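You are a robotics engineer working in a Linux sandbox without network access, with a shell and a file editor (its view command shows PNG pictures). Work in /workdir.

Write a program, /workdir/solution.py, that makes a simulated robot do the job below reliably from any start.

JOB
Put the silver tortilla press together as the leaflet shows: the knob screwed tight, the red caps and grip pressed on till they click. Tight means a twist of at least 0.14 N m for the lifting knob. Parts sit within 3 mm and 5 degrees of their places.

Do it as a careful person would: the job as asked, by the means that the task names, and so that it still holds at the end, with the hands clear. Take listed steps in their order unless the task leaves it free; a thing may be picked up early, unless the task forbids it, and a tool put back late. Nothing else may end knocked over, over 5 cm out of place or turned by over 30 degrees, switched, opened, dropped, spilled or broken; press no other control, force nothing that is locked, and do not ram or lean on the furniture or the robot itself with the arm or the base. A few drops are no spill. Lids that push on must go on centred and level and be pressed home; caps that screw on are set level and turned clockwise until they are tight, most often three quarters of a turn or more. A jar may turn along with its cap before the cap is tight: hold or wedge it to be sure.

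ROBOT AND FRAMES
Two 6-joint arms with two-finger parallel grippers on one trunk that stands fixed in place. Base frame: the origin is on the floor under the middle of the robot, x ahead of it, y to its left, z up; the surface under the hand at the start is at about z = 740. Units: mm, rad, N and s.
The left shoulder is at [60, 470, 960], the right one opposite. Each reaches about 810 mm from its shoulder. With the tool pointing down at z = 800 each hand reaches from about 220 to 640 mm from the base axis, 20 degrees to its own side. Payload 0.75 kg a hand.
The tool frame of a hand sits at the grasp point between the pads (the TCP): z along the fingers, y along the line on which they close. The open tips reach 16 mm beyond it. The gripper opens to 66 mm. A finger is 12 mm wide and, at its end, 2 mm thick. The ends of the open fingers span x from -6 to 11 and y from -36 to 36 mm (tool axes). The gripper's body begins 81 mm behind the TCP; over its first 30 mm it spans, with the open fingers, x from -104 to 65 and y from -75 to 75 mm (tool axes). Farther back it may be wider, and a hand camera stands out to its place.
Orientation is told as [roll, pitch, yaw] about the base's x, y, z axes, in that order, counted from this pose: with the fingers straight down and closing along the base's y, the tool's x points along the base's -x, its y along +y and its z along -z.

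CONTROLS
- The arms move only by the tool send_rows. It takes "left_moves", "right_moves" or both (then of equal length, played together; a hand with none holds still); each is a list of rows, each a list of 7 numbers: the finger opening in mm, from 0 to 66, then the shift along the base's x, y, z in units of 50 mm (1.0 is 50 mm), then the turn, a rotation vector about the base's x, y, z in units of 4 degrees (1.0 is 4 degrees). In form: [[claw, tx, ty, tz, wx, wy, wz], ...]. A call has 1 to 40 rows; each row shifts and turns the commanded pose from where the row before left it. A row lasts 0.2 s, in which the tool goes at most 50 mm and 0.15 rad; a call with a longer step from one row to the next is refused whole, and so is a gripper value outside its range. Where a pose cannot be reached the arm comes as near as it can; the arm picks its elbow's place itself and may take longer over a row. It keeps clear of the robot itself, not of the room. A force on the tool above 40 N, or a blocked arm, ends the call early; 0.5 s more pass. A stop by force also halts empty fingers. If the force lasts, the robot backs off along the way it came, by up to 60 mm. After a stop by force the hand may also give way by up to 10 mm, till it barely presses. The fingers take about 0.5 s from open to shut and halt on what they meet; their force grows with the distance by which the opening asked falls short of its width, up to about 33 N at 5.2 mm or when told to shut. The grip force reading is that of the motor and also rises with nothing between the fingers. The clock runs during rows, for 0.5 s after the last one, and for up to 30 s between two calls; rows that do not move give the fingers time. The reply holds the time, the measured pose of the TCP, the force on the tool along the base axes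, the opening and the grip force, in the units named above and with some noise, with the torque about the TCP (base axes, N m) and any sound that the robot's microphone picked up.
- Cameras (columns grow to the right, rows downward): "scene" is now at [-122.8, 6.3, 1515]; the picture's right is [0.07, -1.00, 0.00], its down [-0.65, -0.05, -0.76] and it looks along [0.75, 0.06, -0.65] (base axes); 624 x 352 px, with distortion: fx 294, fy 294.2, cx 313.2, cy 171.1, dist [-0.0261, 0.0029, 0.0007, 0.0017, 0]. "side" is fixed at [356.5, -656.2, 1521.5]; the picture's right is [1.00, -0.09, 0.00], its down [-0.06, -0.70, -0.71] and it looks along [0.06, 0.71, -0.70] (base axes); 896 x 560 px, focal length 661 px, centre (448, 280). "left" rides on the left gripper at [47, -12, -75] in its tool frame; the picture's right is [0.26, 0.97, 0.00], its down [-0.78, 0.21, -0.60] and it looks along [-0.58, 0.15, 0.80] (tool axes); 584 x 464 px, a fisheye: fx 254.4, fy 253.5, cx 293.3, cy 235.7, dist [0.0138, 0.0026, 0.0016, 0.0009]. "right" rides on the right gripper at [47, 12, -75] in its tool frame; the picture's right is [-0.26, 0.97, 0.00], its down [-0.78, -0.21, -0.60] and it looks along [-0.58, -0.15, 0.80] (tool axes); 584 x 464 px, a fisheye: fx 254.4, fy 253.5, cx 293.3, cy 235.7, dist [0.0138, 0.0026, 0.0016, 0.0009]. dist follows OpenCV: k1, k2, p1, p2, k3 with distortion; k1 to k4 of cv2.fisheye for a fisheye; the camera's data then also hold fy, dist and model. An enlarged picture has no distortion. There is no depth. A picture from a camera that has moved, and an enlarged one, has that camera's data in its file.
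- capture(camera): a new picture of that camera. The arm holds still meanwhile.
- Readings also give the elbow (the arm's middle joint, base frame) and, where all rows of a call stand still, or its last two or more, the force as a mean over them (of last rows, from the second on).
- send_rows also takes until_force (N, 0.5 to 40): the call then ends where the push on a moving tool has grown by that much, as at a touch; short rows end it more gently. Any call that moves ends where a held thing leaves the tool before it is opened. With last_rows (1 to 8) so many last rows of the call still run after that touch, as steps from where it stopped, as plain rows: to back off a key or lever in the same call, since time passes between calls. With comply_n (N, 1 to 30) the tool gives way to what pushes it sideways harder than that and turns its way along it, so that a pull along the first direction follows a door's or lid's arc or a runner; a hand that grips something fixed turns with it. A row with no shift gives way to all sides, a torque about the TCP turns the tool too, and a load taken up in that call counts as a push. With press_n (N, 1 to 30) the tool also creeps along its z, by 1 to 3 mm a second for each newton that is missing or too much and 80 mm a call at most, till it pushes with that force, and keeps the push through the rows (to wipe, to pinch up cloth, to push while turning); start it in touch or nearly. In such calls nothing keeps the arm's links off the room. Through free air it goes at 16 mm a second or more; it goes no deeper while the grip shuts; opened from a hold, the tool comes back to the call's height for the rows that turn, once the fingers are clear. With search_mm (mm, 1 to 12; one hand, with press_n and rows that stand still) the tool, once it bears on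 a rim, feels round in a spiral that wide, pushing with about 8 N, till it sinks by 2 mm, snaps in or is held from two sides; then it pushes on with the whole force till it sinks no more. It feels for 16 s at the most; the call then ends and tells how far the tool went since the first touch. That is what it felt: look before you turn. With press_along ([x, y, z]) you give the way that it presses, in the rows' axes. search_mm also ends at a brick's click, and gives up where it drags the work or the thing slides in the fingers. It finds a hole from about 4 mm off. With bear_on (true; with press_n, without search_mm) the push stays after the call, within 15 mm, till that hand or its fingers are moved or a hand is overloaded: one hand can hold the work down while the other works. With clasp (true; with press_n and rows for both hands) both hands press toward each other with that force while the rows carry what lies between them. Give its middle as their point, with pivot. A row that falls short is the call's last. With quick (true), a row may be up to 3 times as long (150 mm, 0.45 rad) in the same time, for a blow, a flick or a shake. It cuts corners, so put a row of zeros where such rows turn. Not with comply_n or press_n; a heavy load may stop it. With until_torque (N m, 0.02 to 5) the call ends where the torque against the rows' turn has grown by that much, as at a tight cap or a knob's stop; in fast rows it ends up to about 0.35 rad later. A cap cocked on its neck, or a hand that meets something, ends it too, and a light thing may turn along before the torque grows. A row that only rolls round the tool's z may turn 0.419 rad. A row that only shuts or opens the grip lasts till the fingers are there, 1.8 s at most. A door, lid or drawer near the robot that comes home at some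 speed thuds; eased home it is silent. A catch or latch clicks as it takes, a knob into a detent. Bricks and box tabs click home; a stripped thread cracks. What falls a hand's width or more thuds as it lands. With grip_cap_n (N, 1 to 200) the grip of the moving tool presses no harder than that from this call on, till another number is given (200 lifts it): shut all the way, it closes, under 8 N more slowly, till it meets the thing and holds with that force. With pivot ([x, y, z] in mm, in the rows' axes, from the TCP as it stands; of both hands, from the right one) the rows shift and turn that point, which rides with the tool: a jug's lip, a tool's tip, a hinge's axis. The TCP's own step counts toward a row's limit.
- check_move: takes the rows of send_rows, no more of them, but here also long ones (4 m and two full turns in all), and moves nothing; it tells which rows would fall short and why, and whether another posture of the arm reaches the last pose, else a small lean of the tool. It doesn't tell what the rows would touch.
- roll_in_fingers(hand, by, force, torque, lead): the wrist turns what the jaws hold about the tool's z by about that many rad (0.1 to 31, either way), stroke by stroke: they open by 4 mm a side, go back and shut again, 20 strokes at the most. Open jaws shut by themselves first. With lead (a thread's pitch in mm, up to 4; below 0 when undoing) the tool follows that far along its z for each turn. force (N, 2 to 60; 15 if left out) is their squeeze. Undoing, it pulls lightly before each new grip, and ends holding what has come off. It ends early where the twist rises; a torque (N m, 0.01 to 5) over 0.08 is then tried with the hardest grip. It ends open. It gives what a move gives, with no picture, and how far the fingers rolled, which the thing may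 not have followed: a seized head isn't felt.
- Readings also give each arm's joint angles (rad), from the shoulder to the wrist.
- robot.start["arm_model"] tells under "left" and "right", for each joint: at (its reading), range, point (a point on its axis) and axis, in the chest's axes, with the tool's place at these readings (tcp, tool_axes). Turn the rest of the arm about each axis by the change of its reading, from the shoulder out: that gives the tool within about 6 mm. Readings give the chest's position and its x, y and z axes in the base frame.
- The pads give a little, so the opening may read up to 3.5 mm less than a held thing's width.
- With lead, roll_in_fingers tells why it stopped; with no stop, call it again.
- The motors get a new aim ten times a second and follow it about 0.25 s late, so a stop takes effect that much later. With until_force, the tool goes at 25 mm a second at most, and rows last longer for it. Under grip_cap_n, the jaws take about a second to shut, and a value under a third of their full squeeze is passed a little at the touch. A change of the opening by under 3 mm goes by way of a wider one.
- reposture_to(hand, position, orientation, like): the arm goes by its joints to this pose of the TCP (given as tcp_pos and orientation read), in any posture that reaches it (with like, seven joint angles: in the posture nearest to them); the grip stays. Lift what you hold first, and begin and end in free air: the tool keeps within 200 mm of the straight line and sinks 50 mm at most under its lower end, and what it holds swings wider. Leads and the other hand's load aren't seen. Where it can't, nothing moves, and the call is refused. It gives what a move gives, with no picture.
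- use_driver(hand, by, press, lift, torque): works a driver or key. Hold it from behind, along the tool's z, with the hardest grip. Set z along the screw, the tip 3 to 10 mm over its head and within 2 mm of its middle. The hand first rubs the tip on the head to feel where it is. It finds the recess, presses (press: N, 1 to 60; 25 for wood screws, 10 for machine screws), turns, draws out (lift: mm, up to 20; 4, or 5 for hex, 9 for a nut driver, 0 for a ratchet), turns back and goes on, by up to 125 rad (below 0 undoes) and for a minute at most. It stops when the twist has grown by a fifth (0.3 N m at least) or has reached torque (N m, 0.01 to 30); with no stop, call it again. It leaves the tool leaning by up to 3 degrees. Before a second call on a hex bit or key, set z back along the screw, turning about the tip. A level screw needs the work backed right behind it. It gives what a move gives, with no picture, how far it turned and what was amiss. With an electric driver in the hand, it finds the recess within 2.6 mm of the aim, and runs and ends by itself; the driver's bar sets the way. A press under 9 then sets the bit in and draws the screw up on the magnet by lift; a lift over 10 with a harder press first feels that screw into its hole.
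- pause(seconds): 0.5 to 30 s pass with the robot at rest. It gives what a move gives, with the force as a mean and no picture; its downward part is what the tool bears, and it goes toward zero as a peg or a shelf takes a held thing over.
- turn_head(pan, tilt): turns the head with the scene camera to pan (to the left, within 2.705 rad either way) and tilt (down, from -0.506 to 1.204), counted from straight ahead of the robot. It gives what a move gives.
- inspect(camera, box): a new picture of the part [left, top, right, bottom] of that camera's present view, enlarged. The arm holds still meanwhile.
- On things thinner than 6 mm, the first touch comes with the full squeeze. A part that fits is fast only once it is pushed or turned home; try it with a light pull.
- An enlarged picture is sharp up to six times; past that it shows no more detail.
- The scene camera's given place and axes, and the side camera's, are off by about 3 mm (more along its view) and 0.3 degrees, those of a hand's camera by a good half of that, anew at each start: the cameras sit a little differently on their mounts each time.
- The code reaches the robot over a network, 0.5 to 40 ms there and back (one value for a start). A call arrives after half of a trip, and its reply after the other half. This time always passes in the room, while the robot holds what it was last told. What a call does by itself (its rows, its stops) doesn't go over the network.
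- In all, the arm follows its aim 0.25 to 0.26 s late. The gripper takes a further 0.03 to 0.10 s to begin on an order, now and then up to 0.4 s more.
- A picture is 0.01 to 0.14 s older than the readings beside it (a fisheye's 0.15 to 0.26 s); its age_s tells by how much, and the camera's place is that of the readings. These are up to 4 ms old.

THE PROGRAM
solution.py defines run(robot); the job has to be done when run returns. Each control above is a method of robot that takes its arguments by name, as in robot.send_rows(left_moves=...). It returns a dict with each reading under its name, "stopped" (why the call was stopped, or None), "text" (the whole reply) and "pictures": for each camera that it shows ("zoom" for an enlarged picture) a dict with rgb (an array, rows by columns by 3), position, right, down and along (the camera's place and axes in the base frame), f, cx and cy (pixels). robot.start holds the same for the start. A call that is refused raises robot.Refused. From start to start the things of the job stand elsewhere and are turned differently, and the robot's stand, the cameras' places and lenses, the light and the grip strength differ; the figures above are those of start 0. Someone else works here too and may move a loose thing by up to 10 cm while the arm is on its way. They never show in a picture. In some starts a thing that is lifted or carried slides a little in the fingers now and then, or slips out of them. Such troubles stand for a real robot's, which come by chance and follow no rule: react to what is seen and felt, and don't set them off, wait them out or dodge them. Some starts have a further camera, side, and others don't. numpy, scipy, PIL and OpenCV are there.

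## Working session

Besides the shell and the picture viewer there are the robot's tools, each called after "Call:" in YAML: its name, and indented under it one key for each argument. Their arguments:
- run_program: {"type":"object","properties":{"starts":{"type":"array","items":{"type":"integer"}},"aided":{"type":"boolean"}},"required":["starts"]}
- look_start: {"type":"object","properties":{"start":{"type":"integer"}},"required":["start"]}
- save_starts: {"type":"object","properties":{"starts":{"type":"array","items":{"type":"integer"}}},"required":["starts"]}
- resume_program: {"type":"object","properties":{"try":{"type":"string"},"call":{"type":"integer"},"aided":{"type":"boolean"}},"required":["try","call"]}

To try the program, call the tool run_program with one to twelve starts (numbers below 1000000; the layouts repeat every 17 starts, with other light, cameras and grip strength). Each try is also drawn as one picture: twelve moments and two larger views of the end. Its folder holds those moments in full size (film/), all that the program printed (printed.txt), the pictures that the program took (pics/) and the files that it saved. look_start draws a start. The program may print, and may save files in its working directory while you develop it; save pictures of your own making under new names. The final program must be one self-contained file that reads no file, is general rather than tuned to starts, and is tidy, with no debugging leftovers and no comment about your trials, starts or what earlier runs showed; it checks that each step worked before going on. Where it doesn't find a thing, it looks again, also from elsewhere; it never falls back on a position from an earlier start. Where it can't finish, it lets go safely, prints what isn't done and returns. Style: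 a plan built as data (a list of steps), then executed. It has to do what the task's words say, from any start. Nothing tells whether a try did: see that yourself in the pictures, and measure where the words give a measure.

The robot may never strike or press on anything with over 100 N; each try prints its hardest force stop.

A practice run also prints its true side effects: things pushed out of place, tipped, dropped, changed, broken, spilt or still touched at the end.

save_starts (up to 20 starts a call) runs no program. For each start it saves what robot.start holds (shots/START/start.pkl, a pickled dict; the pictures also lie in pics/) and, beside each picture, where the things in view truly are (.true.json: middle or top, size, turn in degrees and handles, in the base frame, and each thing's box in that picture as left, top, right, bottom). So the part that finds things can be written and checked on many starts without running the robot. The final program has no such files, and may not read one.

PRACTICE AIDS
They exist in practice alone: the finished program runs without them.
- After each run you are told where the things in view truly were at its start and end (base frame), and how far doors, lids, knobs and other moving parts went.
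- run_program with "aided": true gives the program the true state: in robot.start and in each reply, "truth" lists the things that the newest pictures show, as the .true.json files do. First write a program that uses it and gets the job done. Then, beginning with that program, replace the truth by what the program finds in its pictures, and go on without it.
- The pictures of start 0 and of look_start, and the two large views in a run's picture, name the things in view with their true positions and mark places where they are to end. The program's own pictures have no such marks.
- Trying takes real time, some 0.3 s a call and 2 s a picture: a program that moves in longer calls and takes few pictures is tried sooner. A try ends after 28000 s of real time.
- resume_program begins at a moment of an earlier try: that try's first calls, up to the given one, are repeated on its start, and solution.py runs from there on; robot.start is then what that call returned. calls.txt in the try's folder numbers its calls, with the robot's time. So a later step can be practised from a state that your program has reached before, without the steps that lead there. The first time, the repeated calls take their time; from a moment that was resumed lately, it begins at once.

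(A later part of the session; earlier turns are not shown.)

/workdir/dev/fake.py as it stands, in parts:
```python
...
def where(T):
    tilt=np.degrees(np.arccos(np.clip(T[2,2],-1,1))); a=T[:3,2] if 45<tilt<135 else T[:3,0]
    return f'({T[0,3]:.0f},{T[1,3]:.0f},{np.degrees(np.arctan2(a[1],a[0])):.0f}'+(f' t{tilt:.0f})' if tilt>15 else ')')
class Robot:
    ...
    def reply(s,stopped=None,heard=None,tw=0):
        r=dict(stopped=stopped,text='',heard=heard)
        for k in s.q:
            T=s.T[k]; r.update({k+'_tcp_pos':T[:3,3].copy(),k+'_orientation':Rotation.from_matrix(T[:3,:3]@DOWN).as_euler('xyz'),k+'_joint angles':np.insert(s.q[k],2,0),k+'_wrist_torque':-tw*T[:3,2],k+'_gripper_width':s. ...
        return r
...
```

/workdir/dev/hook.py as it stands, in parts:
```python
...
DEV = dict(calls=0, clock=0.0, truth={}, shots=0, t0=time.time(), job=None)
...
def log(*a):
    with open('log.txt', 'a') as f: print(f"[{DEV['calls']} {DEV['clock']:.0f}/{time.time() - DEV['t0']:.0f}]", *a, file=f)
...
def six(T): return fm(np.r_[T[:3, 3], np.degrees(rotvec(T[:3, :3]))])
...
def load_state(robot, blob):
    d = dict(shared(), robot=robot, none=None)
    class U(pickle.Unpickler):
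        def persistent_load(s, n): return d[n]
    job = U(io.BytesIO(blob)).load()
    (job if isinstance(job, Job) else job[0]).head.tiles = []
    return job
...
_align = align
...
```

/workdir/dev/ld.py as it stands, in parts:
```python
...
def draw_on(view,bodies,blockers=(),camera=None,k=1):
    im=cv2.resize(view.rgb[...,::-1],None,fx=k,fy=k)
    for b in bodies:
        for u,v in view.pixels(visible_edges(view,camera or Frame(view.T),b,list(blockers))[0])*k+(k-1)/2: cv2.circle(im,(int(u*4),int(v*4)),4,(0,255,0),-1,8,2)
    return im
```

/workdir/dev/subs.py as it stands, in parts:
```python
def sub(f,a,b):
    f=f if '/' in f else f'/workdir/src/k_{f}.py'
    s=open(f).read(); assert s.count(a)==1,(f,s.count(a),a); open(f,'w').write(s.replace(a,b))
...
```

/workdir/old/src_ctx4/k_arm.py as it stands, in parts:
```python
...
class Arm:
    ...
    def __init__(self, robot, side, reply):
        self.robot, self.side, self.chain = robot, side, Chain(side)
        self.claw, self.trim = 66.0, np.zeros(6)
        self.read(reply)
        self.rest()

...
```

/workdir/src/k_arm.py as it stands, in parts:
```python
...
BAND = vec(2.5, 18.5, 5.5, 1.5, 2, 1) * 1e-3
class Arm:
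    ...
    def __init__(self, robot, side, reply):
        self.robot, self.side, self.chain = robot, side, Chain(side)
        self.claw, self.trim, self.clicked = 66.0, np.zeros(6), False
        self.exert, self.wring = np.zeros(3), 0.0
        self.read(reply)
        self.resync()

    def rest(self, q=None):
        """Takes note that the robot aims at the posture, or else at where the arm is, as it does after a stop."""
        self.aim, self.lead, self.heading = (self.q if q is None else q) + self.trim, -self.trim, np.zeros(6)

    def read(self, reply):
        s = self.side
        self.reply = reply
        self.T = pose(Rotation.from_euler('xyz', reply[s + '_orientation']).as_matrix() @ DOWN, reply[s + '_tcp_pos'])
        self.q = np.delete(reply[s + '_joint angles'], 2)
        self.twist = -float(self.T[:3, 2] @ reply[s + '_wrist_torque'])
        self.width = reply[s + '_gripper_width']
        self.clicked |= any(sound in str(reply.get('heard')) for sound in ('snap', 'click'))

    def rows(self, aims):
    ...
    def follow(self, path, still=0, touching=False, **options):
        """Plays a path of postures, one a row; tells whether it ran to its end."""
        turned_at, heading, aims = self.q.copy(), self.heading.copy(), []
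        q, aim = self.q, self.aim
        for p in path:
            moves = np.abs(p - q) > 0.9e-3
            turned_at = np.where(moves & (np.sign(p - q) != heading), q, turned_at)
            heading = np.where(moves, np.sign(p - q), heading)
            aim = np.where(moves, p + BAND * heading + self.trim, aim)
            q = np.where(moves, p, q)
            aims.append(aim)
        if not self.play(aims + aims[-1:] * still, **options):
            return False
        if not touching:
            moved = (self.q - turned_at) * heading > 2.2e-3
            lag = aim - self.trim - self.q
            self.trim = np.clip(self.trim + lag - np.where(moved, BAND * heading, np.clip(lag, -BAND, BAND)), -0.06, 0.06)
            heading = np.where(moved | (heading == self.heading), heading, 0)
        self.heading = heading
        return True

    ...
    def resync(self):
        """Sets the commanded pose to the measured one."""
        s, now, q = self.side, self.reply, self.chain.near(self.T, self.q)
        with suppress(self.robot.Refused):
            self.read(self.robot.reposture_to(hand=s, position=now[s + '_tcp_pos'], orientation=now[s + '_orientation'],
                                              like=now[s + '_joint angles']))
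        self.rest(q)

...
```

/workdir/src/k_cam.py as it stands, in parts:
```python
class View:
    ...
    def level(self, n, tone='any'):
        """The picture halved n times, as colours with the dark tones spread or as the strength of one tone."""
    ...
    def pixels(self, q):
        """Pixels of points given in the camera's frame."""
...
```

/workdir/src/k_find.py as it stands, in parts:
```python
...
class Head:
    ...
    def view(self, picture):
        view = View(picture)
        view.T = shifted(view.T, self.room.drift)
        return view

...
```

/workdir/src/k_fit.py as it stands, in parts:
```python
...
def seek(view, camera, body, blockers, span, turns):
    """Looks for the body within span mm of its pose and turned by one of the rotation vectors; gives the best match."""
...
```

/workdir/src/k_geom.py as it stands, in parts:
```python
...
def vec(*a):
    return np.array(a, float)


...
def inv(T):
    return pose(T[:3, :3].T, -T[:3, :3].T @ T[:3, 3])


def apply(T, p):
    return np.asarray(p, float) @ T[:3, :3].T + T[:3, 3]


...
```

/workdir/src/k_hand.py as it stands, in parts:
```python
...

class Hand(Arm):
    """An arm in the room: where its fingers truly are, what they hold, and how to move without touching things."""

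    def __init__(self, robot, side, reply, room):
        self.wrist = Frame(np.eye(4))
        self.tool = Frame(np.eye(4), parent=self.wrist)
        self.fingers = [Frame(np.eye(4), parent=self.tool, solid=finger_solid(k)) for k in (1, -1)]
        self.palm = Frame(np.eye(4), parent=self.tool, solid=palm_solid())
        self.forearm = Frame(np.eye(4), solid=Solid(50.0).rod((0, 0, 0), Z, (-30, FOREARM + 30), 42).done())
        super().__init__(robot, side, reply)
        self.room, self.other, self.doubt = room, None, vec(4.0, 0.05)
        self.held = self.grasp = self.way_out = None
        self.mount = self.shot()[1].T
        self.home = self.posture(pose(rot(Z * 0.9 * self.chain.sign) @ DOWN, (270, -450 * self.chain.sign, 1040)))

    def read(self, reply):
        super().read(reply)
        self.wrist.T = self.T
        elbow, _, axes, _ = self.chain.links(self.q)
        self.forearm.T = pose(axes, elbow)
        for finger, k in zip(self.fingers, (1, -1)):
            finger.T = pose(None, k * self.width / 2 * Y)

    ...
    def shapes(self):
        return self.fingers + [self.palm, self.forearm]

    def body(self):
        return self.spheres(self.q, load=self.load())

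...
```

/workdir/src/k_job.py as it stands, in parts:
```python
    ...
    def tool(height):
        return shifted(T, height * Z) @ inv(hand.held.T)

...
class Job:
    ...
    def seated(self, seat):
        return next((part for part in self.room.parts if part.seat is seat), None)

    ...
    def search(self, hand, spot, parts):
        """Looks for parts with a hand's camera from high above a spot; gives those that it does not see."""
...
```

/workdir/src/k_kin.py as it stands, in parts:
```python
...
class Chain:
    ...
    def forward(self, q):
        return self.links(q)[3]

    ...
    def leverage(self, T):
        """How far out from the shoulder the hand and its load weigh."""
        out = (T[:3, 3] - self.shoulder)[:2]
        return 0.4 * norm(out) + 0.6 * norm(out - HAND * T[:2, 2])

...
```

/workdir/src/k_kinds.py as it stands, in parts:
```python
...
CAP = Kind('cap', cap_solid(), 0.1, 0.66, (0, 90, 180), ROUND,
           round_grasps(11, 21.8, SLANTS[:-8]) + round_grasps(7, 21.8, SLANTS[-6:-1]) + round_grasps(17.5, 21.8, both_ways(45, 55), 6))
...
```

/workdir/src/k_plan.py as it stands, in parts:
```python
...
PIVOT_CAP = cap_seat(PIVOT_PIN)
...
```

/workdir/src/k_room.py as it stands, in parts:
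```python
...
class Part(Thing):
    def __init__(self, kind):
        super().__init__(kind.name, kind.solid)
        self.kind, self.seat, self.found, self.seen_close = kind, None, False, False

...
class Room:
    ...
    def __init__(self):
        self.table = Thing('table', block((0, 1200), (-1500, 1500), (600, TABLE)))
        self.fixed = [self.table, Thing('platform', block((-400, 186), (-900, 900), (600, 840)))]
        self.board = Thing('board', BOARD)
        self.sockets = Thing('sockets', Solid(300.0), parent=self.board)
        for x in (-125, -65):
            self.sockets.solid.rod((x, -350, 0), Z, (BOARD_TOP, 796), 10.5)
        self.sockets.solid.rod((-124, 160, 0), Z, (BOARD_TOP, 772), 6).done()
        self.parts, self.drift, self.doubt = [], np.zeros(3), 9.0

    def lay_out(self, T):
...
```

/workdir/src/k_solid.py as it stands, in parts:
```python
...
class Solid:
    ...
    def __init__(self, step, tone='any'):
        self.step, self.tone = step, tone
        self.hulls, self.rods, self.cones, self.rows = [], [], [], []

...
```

View /workdir/pics/a.png

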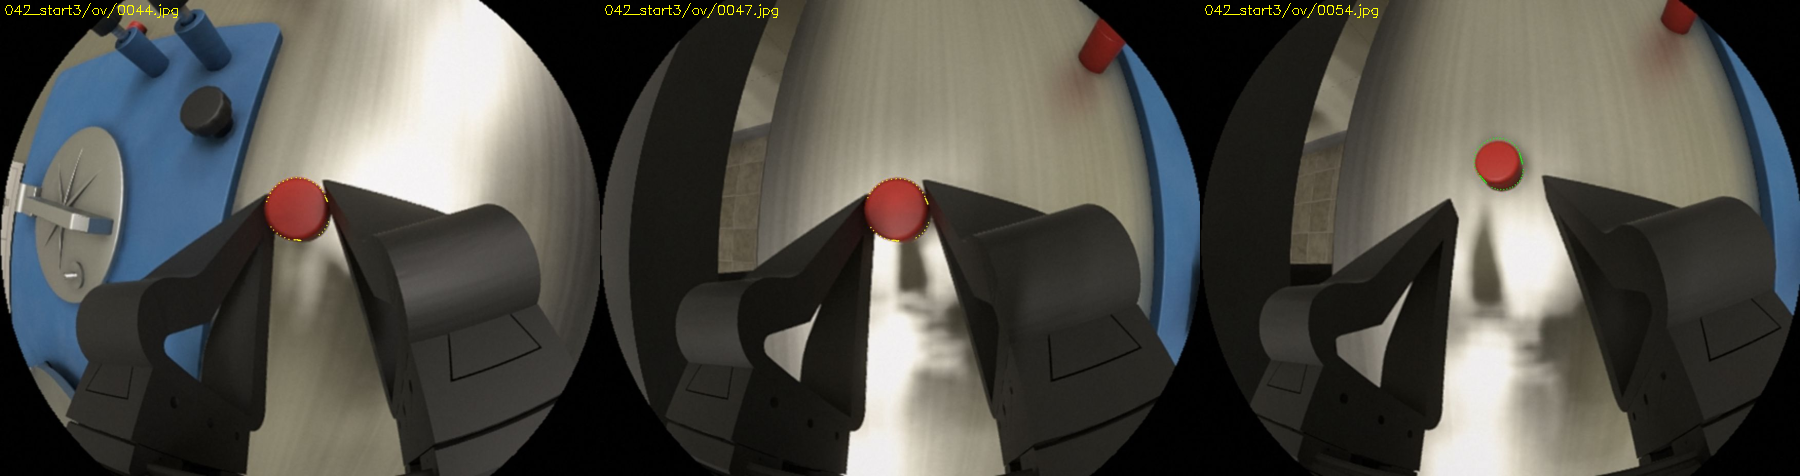

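```bash
cd /workdir; cat >> dev/ld.py <<'P'
def look_state(run,name):
    job,shots,hands,parts,span=load_state(None,open(f'/workdir/runs/{run}/{name}.pk','rb').read()); DEV['job']=job; out=[]
    for d,c in shots:
        v=object.__new__(View); v.__dict__.update(d); v.levels={}; out.append((v,c))
    return job,out,hands,parts,span
def crop_on(view,camera,bodies,blockers,point,half=60,k=5):
    im=draw_on(view,bodies,blockers,camera,k); u,v=(view.pixels(apply(inv(camera.world),point))*k).astype(int); h=half*k
    return cv2.copyMakeBorder(im,h,h,h,h,0)[v:v+2*h,u:u+2*h]
P
python3 - <<'P'
exec(open('/workdir/dev/ld.py').read())
job,shots,hands,parts,span=look_state('042_start3','lk_54_32'); cap=parts[0]; v,c=shots[0]
ims=[crop_on(v,c,[cap],[],cap.middle,40)]
m=seek(v,c,cap,hands[0].shapes(),32,[0*Z]); print(m.body.score,where(m.body.world),where(cap.world)); ims.append(crop_on(v,c,[m.body],[],cap.middle,40))
cap.kind.score=0.1; print(_align(shots,hands,parts,span),cap.score,where(cap.world),six(hands[0].tool.T)); ims.append(crop_on(v,c,[cap],[],cap.middle,40))
u=v.pixels(apply(inv(c.world),cap.middle)).astype(int); print(v.level(0,'red')[u[1]-5,u[0]-28:u[0]-16].round(), v.rgb[u[1]-5,u[0]-28:u[0]-16].T)
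cv2.imwrite('/workdir/pics/a.png',np.hstack(ims))
P
```

```text
0.8947345954433951 (292,146,733 y-75 t0) (293,145,740 y-75 t0)
True 0.39301738348627663 (291,148,740 y-66 t0) (-0.6 0.4 1.0 -0.4 -0.5 -0.5)
[ 5.  5.  5.  5.  5.  5.  5.  5.  6.  9. 16. 32.] [[155 153 153 153 152 151 151 150 149 148 153 160]
 [150 148 147 148 147 146 145 145 143 141 140 132]
 [131 129 130 130 129 128 128 128 126 125 124 117]]
```

View /workdir/pics/a.png

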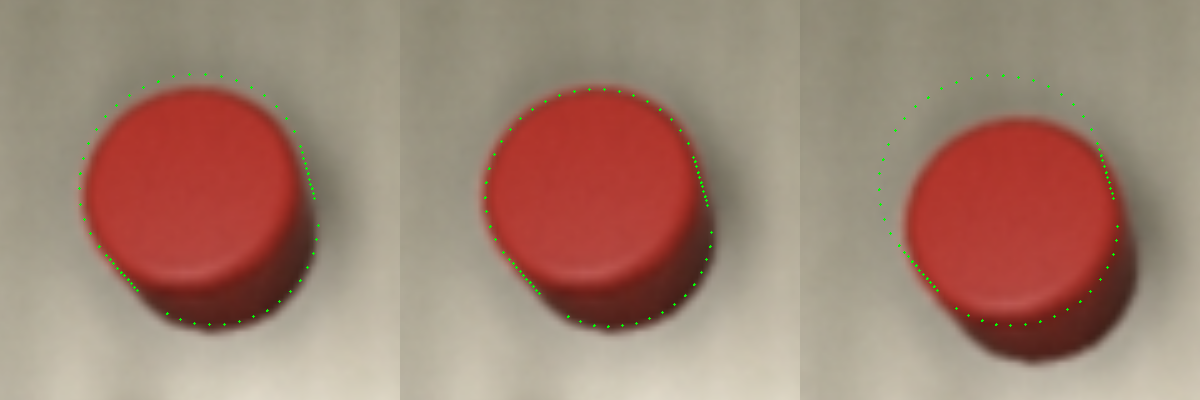

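```bash
cd /workdir; python3 - <<'P'
import re,glob,numpy as np,collections
np.set_printoptions(precision=1,suppress=True)
S=collections.defaultdict(list)
for f in sorted(glob.glob('runs/04[12]_start*/log.txt')):
    L=open(f).read().split('\n'); take=None
    for i,l in enumerate(L):
        m=re.search(r'take (\w+) (\w+).* s(-?\d+) c',l)
        if m: take=m.groups(); looks=[]
        if take and 'look' in l and 'ok' in l and 'slip' not in l:
            m=re.search(r'\(([-\d. ]+)\) tool',l); looks.append(m and m.group(1).split()[2])
        if take and 'pinched' in l:
            off=re.search(r'off \(([^)]*)\)',l).group(1).split()
            m=re.search(r'slip\(([^)]*)\)',L[i+1])
            if m: S[take[1]].append((int(take[2]),np.array(m.group(1).split(),float)[:3]+np.array(off,float)[:3],looks[-1]))
            take=None
for k,v in S.items():
    a=np.array([x[1] for x in v]); print(k,len(v),a.mean(0),a.std(0), 'near-look dz',np.mean([float(x[2]) for x in v]).round(1), [(x[0],round(x[1][2],1)) for x in v] if k in('cap','knob') else '')
P
```

```text
cap 13 [ 0.1  0.1 -1.1] [0.6 0.8 1.1] near-look dz 1.6 [(0, np.float64(-1.6)), (-40, np.float64(-4.0)), (-48, np.float64(-0.8)), (-48, np.float64(-0.4)), (-40, np.float64(-0.6)), (-48, np.float64(-1.8)), (-40, np.float64(-2.9)), (48, np.float64(-0.7)), (0, np.float64(-0.2)), (-40, np.float64(-0.3)), (-40, np.float64(-0.5)), (40, np.float64(-0.8)), (40, np.float64(-0.3))]
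lower 9 [-0.  1.  1.] [0.5 0.6 0.6] near-look dz -0.0 
upper 16 [-0.2 -0.3 -0.1] [0.6 0.7 0.3] near-look dz -0.5 
pin 22 [-0.6 -0.  -0.4] [1.  1.2 1.2] near-look dz -1.2 
knob 13 [-0.4  0.  -0.8] [0.8 0.8 0.4] near-look dz 1.3 [(0, np.float64(-1.3)), (0, np.float64(-0.3)), (0, np.float64(-1.1)), (0, np.float64(-0.2)), (0, np.float64(-0.7)), (0, np.float64(-0.2)), (-40, np.float64(-0.6)), (0, np.float64(-0.7)), (0, np.float64(-1.1)), (0, np.float64(-1.0)), (0, np.float64(-0.9)), (-20, np.float64(-1.5)), (0, np.float64(-1.3))]
grip 2 [-0.3 -0.5 -0.8] [0.5 1.6 2.5] near-look dz 2.3 
lever 9 [-0.4 -0.3 -0.6] [1.7 1.  1.8] near-look dz -0.5 
```

```bash
cd /workdir; ls runs/042_start3/ | grep lk_ | tr '\n' ' '; python3 - <<'P'
exec(open('/workdir/dev/ld.py').read())
ims=[]
for run,name in (('042_start3','lk_420_15'),('042_start7','lk_389_15'),('042_start7','lk_788_15')):
    job,shots,hands,parts,span=look_state(run,name); _align(shots,hands,parts,span)
    caps=[p for p in job.room.parts if p.kind is CAP and p.seat]; cap=caps[-1] if name!='lk_788_15' else job.seated(PIVOT_CAP); pin=cap.parent
    print((inv(cap.seat.T)@cap.T)[:3,3],(inv(pin.seat.T)@pin.T)[:3,3])
    ims.append(np.vstack([crop_on(v,c,[cap,pin],[job.base,job.upper],apply(pin.world,(0,0,32)),75,3) for v,c in shots]))
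cv2.imwrite('/workdir/pics/a.png',np.hstack(ims))
P
```

```text
lk_234_32.pk lk_252_15.pk lk_272_32.pk lk_310_15.pk lk_330_32.pk lk_358_15.pk lk_386_32.pk lk_401_3.pk lk_420_15.pk lk_54_32.pk lk_569_3.pk lk_577_32.pk lk_594_3.pk lk_604_32.pk lk_636_3.pk lk_640_3.pk lk_649_3.pk lk_653_3.pk lk_662_3.pk lk_670_15.pk lk_693_32.pk lk_732_3.pk lk_768_3.pk lk_786_3.pk lk_791_3.pk [-0.2  0.   1.1] [-1.2 -0.   0.5]
[ 0.1 -0.  -0.4] [-0.  -0.3  0.2]
[-0.2  0.  -2.2] [-1.1 -0.4 -1. ]
```

View /workdir/pics/a.png

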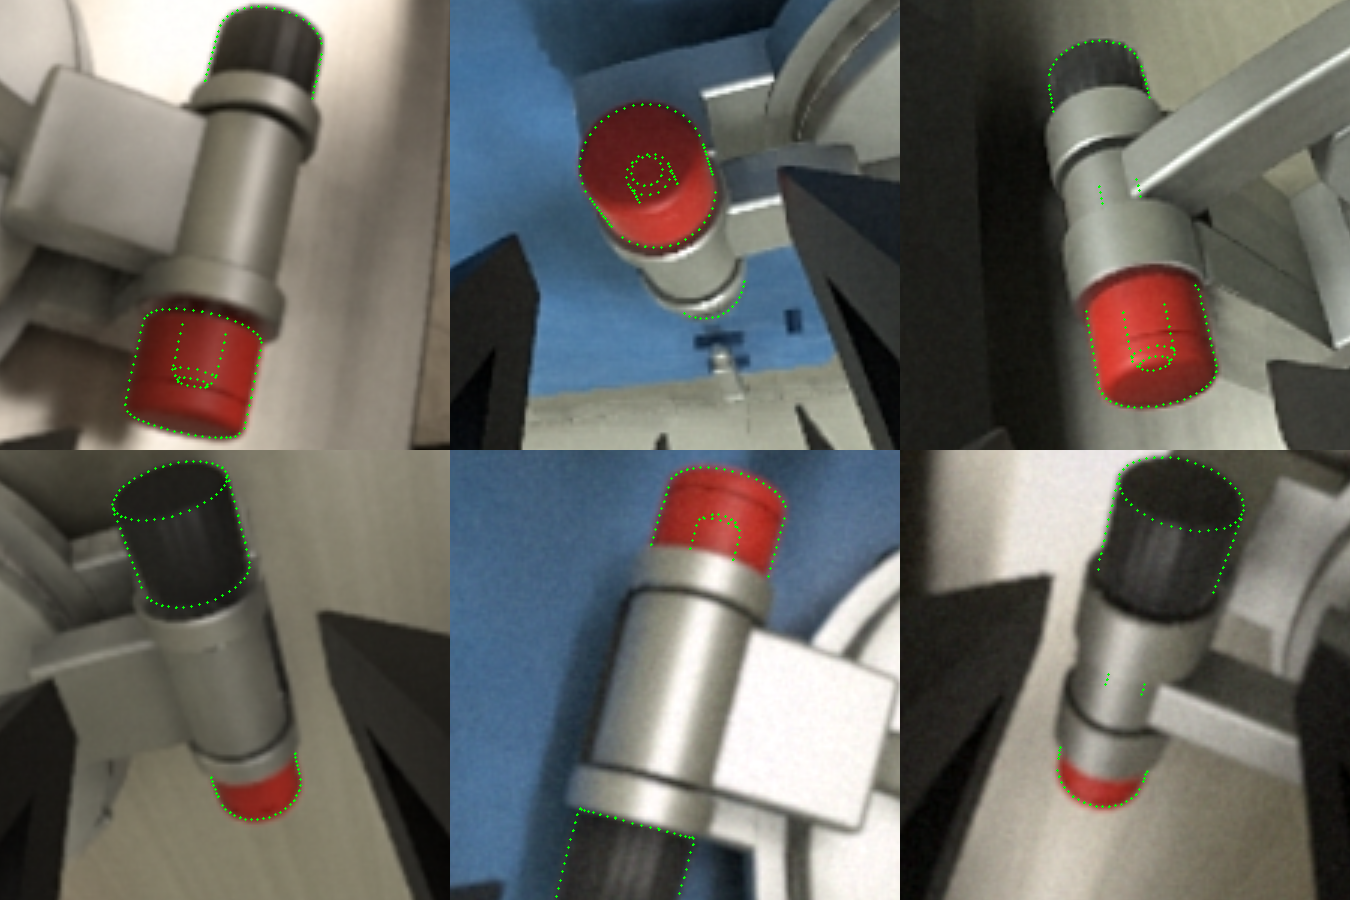

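```bash
cd /workdir; cp -r src old/src_ctx6; cat dev/subs.py; python3 - <<'P'
exec(open('/workdir/dev/subs.py').read())
# --- arm
sub('arm','''        self.aim, self.lead, self.heading = (self.q if q is None else q) + self.trim, -self.trim, np.zeros(6)
''','''        self.aim, self.lead, self.heading = (self.q if q is None else q) + self.trim, -self.trim, np.zeros(6)
        self.adrift = q is None

    def band(self, q):
        """How far each joint trails its aim for friction; the shoulder's grows with its load."""
        load = 3.8e-5 * (self.chain.leverage(self.chain.forward(q)) - 450) + 5e-4 * max(self.exert[2], 0)
        return BAND + vec(0, load, 0, 0, 0, 0)
''')
sub('arm','''"""Takes note that the robot aims at the posture, or else at where the arm is, as it does after a stop."""''',
 '''"""Takes note that the robot aims at the posture, or else about where the arm is, as it does after a stop."""''')
sub('arm','''        turned_at, heading, aims = self.q.copy(), self.heading.copy(), []
        q, aim = self.q, self.aim
''','''        if self.adrift and not touching:
            self.resync()
        turned_at, heading, aims = self.q.copy(), self.heading.copy(), []
        q, aim, band = self.q, self.aim, self.band(path[-1])
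''')
sub('arm','p + BAND * heading','p + band * heading')
sub('arm','np.where(moved, BAND * heading, np.clip(lag, -BAND, BAND))','np.where(moved, band * heading, np.clip(lag, -band, band))')
sub('arm','''        self.claw, self.trim, self.clicked = 66.0, np.zeros(6), False
''','''        self.claw, self.trim = 66.0, np.zeros(6)
''')
sub('arm','''        self.clicked |= any(sound in str(reply.get('heard')) for sound in ('snap', 'click'))
''','')
# --- hand
sub('hand','''        super().__init__(robot, side, reply)
        self.room, self.other, self.doubt = room, None, vec(4.0, 0.05)
''','''        self.room, self.other, self.doubt = room, None, vec(4.0, 0.05)
        super().__init__(robot, side, reply)
''')
sub('hand','''        super().read(reply)
        self.wrist.T = self.T
''','''        super().read(reply)
        self.room.hear(str(reply.get('heard')))
        self.wrist.T = self.T
''')
sub('hand','''class Hand(Arm):''','''class Unseen(Trouble):
    """A part does not show in the pictures where it should."""


class Hand(Arm):''')
sub('room','''        self.parts, self.drift, self.doubt = [], np.zeros(3), 9.0
''','''        self.parts, self.drift, self.doubt, self.latched = [], np.zeros(3), 9.0, False

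    def hear(self, sounds):
        """A part snaps as it goes home, and pops as it comes out again."""
        home, out = max(sounds.rfind('snap'), sounds.rfind('click')), sounds.rfind('pop')
        self.latched = self.latched if home == out else home > out
''')
sub('room','''self.kind, self.seat, self.found, self.seen_close = kind, None, False, False''','''self.kind, self.seat = kind, None
        self.found = self.seen_close = self.fast = False''')
P
grep -n "heard" runs/04[12]_start*/log.txt | grep -o 'heard: .*' | sort | uniq -c; sed -n 1,60p src/k_solid.py | grep -n -E 'def |self\.(centre|radius|low|high)' ; grep -n -A12 'def done' src/k_solid.py
```

```text
def sub(f,a,b):
    f=f if '/' in f else f'/workdir/src/k_{f}.py'
    s=open(f).read(); assert s.count(a)==1,(f,s.count(a),a); open(f,'w').write(s.replace(a,b))
def cut(f,a,b,new):
    """replaces from a up to (not including) b; b None = end of file"""
    f=f if '/' in f else f'/workdir/src/k_{f}.py'
    s=open(f).read(); i=s.index(a); j=len(s) if b is None else s.index(b,i+1); open(f,'w').write(s[:i]+new+s[j:])
      5 heard: None 
      2 heard: pop 
      9 heard: snap 
1:def across(a):
9:    def __init__(self, step, tone='any'):
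13:    def _edge(self, p, t, n1, n2, fillet, inner):
18:    def hull(self, points, fillet=0.0, inner=1.0):
35:    def box(self, xs, ys, zs, fillet=0.0, inner=1.0, T=np.eye(4)):
38:    def prism(self, xs, outline, fillet=0.0, inner=1.0, T=np.eye(4)):
41:    def _circle(self, axis, r):
47:    def turned(self, origin, axis, profile):
71:    def done(self):
72-        """Packs the pieces and drops the edges that are buried or lie flush in the union."""
73-        most = max([len(h) for h in self.hulls] + [1])
74-        self.planes = np.array([np.vstack([h] + [h[:1]] * (most - len(h))) for h in self.hulls]).reshape(-1, most, 4)
75-        self.rods = np.array(self.rods).reshape(-1, 9)
76-        self.every = rows = np.vstack(self.rows)
77-        p, t, n1, n2 = (rows[:, i:i + 3] for i in (0, 3, 6, 9))
78-        mark = (n1 * n2).sum(1) > 0.9999
79-        probes = [p + 0.4 * n + 1.2 * np.cross(n, t) * np.sign((np.cross(n, t) * m).sum(1))[:, None]
80-                  for n, m in ((n1, n2), (n2, n1))]
81-        flush = np.any([self.depth(q - 0.8 * n) > 0 for q, n in zip(probes, (n1, n2))], 0)
82-        buried = self.depth(p + 0.5 * unit(n1 + n2)) > 0
83-        self.keep = ~buried & (mark | ~flush)
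```

```bash
cd /workdir; ls; ls src dev; wc -l src/*.py; cat dev/mk.sh
```

```text
__pycache__
dev
old
pics
runs
shots
solution.py
src
start0
dev:
c.py
d2.py
fake.py
hook.py
hooks.py
jd.py
l.sh
lay
ld.py
lg.py
lib.py
mk.sh
models.py
mont.py
s.sh
s1.py
subs.py
t4.py
t5.py
t6.py
top.py

src:
k_arm.py
k_cam.py
k_find.py
k_fit.py
k_geom.py
k_hand.py
k_haul.py
k_job.py
k_kin.py
k_kinds.py
k_look.py
k_parts.py
k_plan.py
k_room.py
k_solid.py
k_steps.py
   146 src/k_arm.py
    92 src/k_cam.py
   185 src/k_find.py
   195 src/k_fit.py
    75 src/k_geom.py
   166 src/k_hand.py
   137 src/k_haul.py
   269 src/k_job.py
    61 src/k_kin.py
    69 src/k_kinds.py
    82 src/k_look.py
    87 src/k_parts.py
   258 src/k_plan.py
   154 src/k_room.py
   156 src/k_solid.py
   362 src/k_steps.py
  2494 total
#!/bin/bash
# mk.sh [dev files...]: builds solution.py from src (+ dev hooks if any file is given)
cd /workdir && python3 - "$@" <<'P'
import sys,os
mods='geom cam solid fit kin arm parts kinds room hand find look plan haul job steps'.split()
t='\n\n'.join(open(f'src/k_{m}.py').read() for m in mods if os.path.exists(f'src/k_{m}.py'))
for f in sys.argv[1:]:
    if f.endswith('.pkl'):
        import base64; t+='\nimport base64\nSTATE=pickle.loads(base64.b64decode(%r))\n'%base64.b64encode(open(f,'rb').read())
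    else: t+='\n\n'+open(f).read()
open('solution.py','w').write(t)
P
python3 -m py_compile solution.py
```

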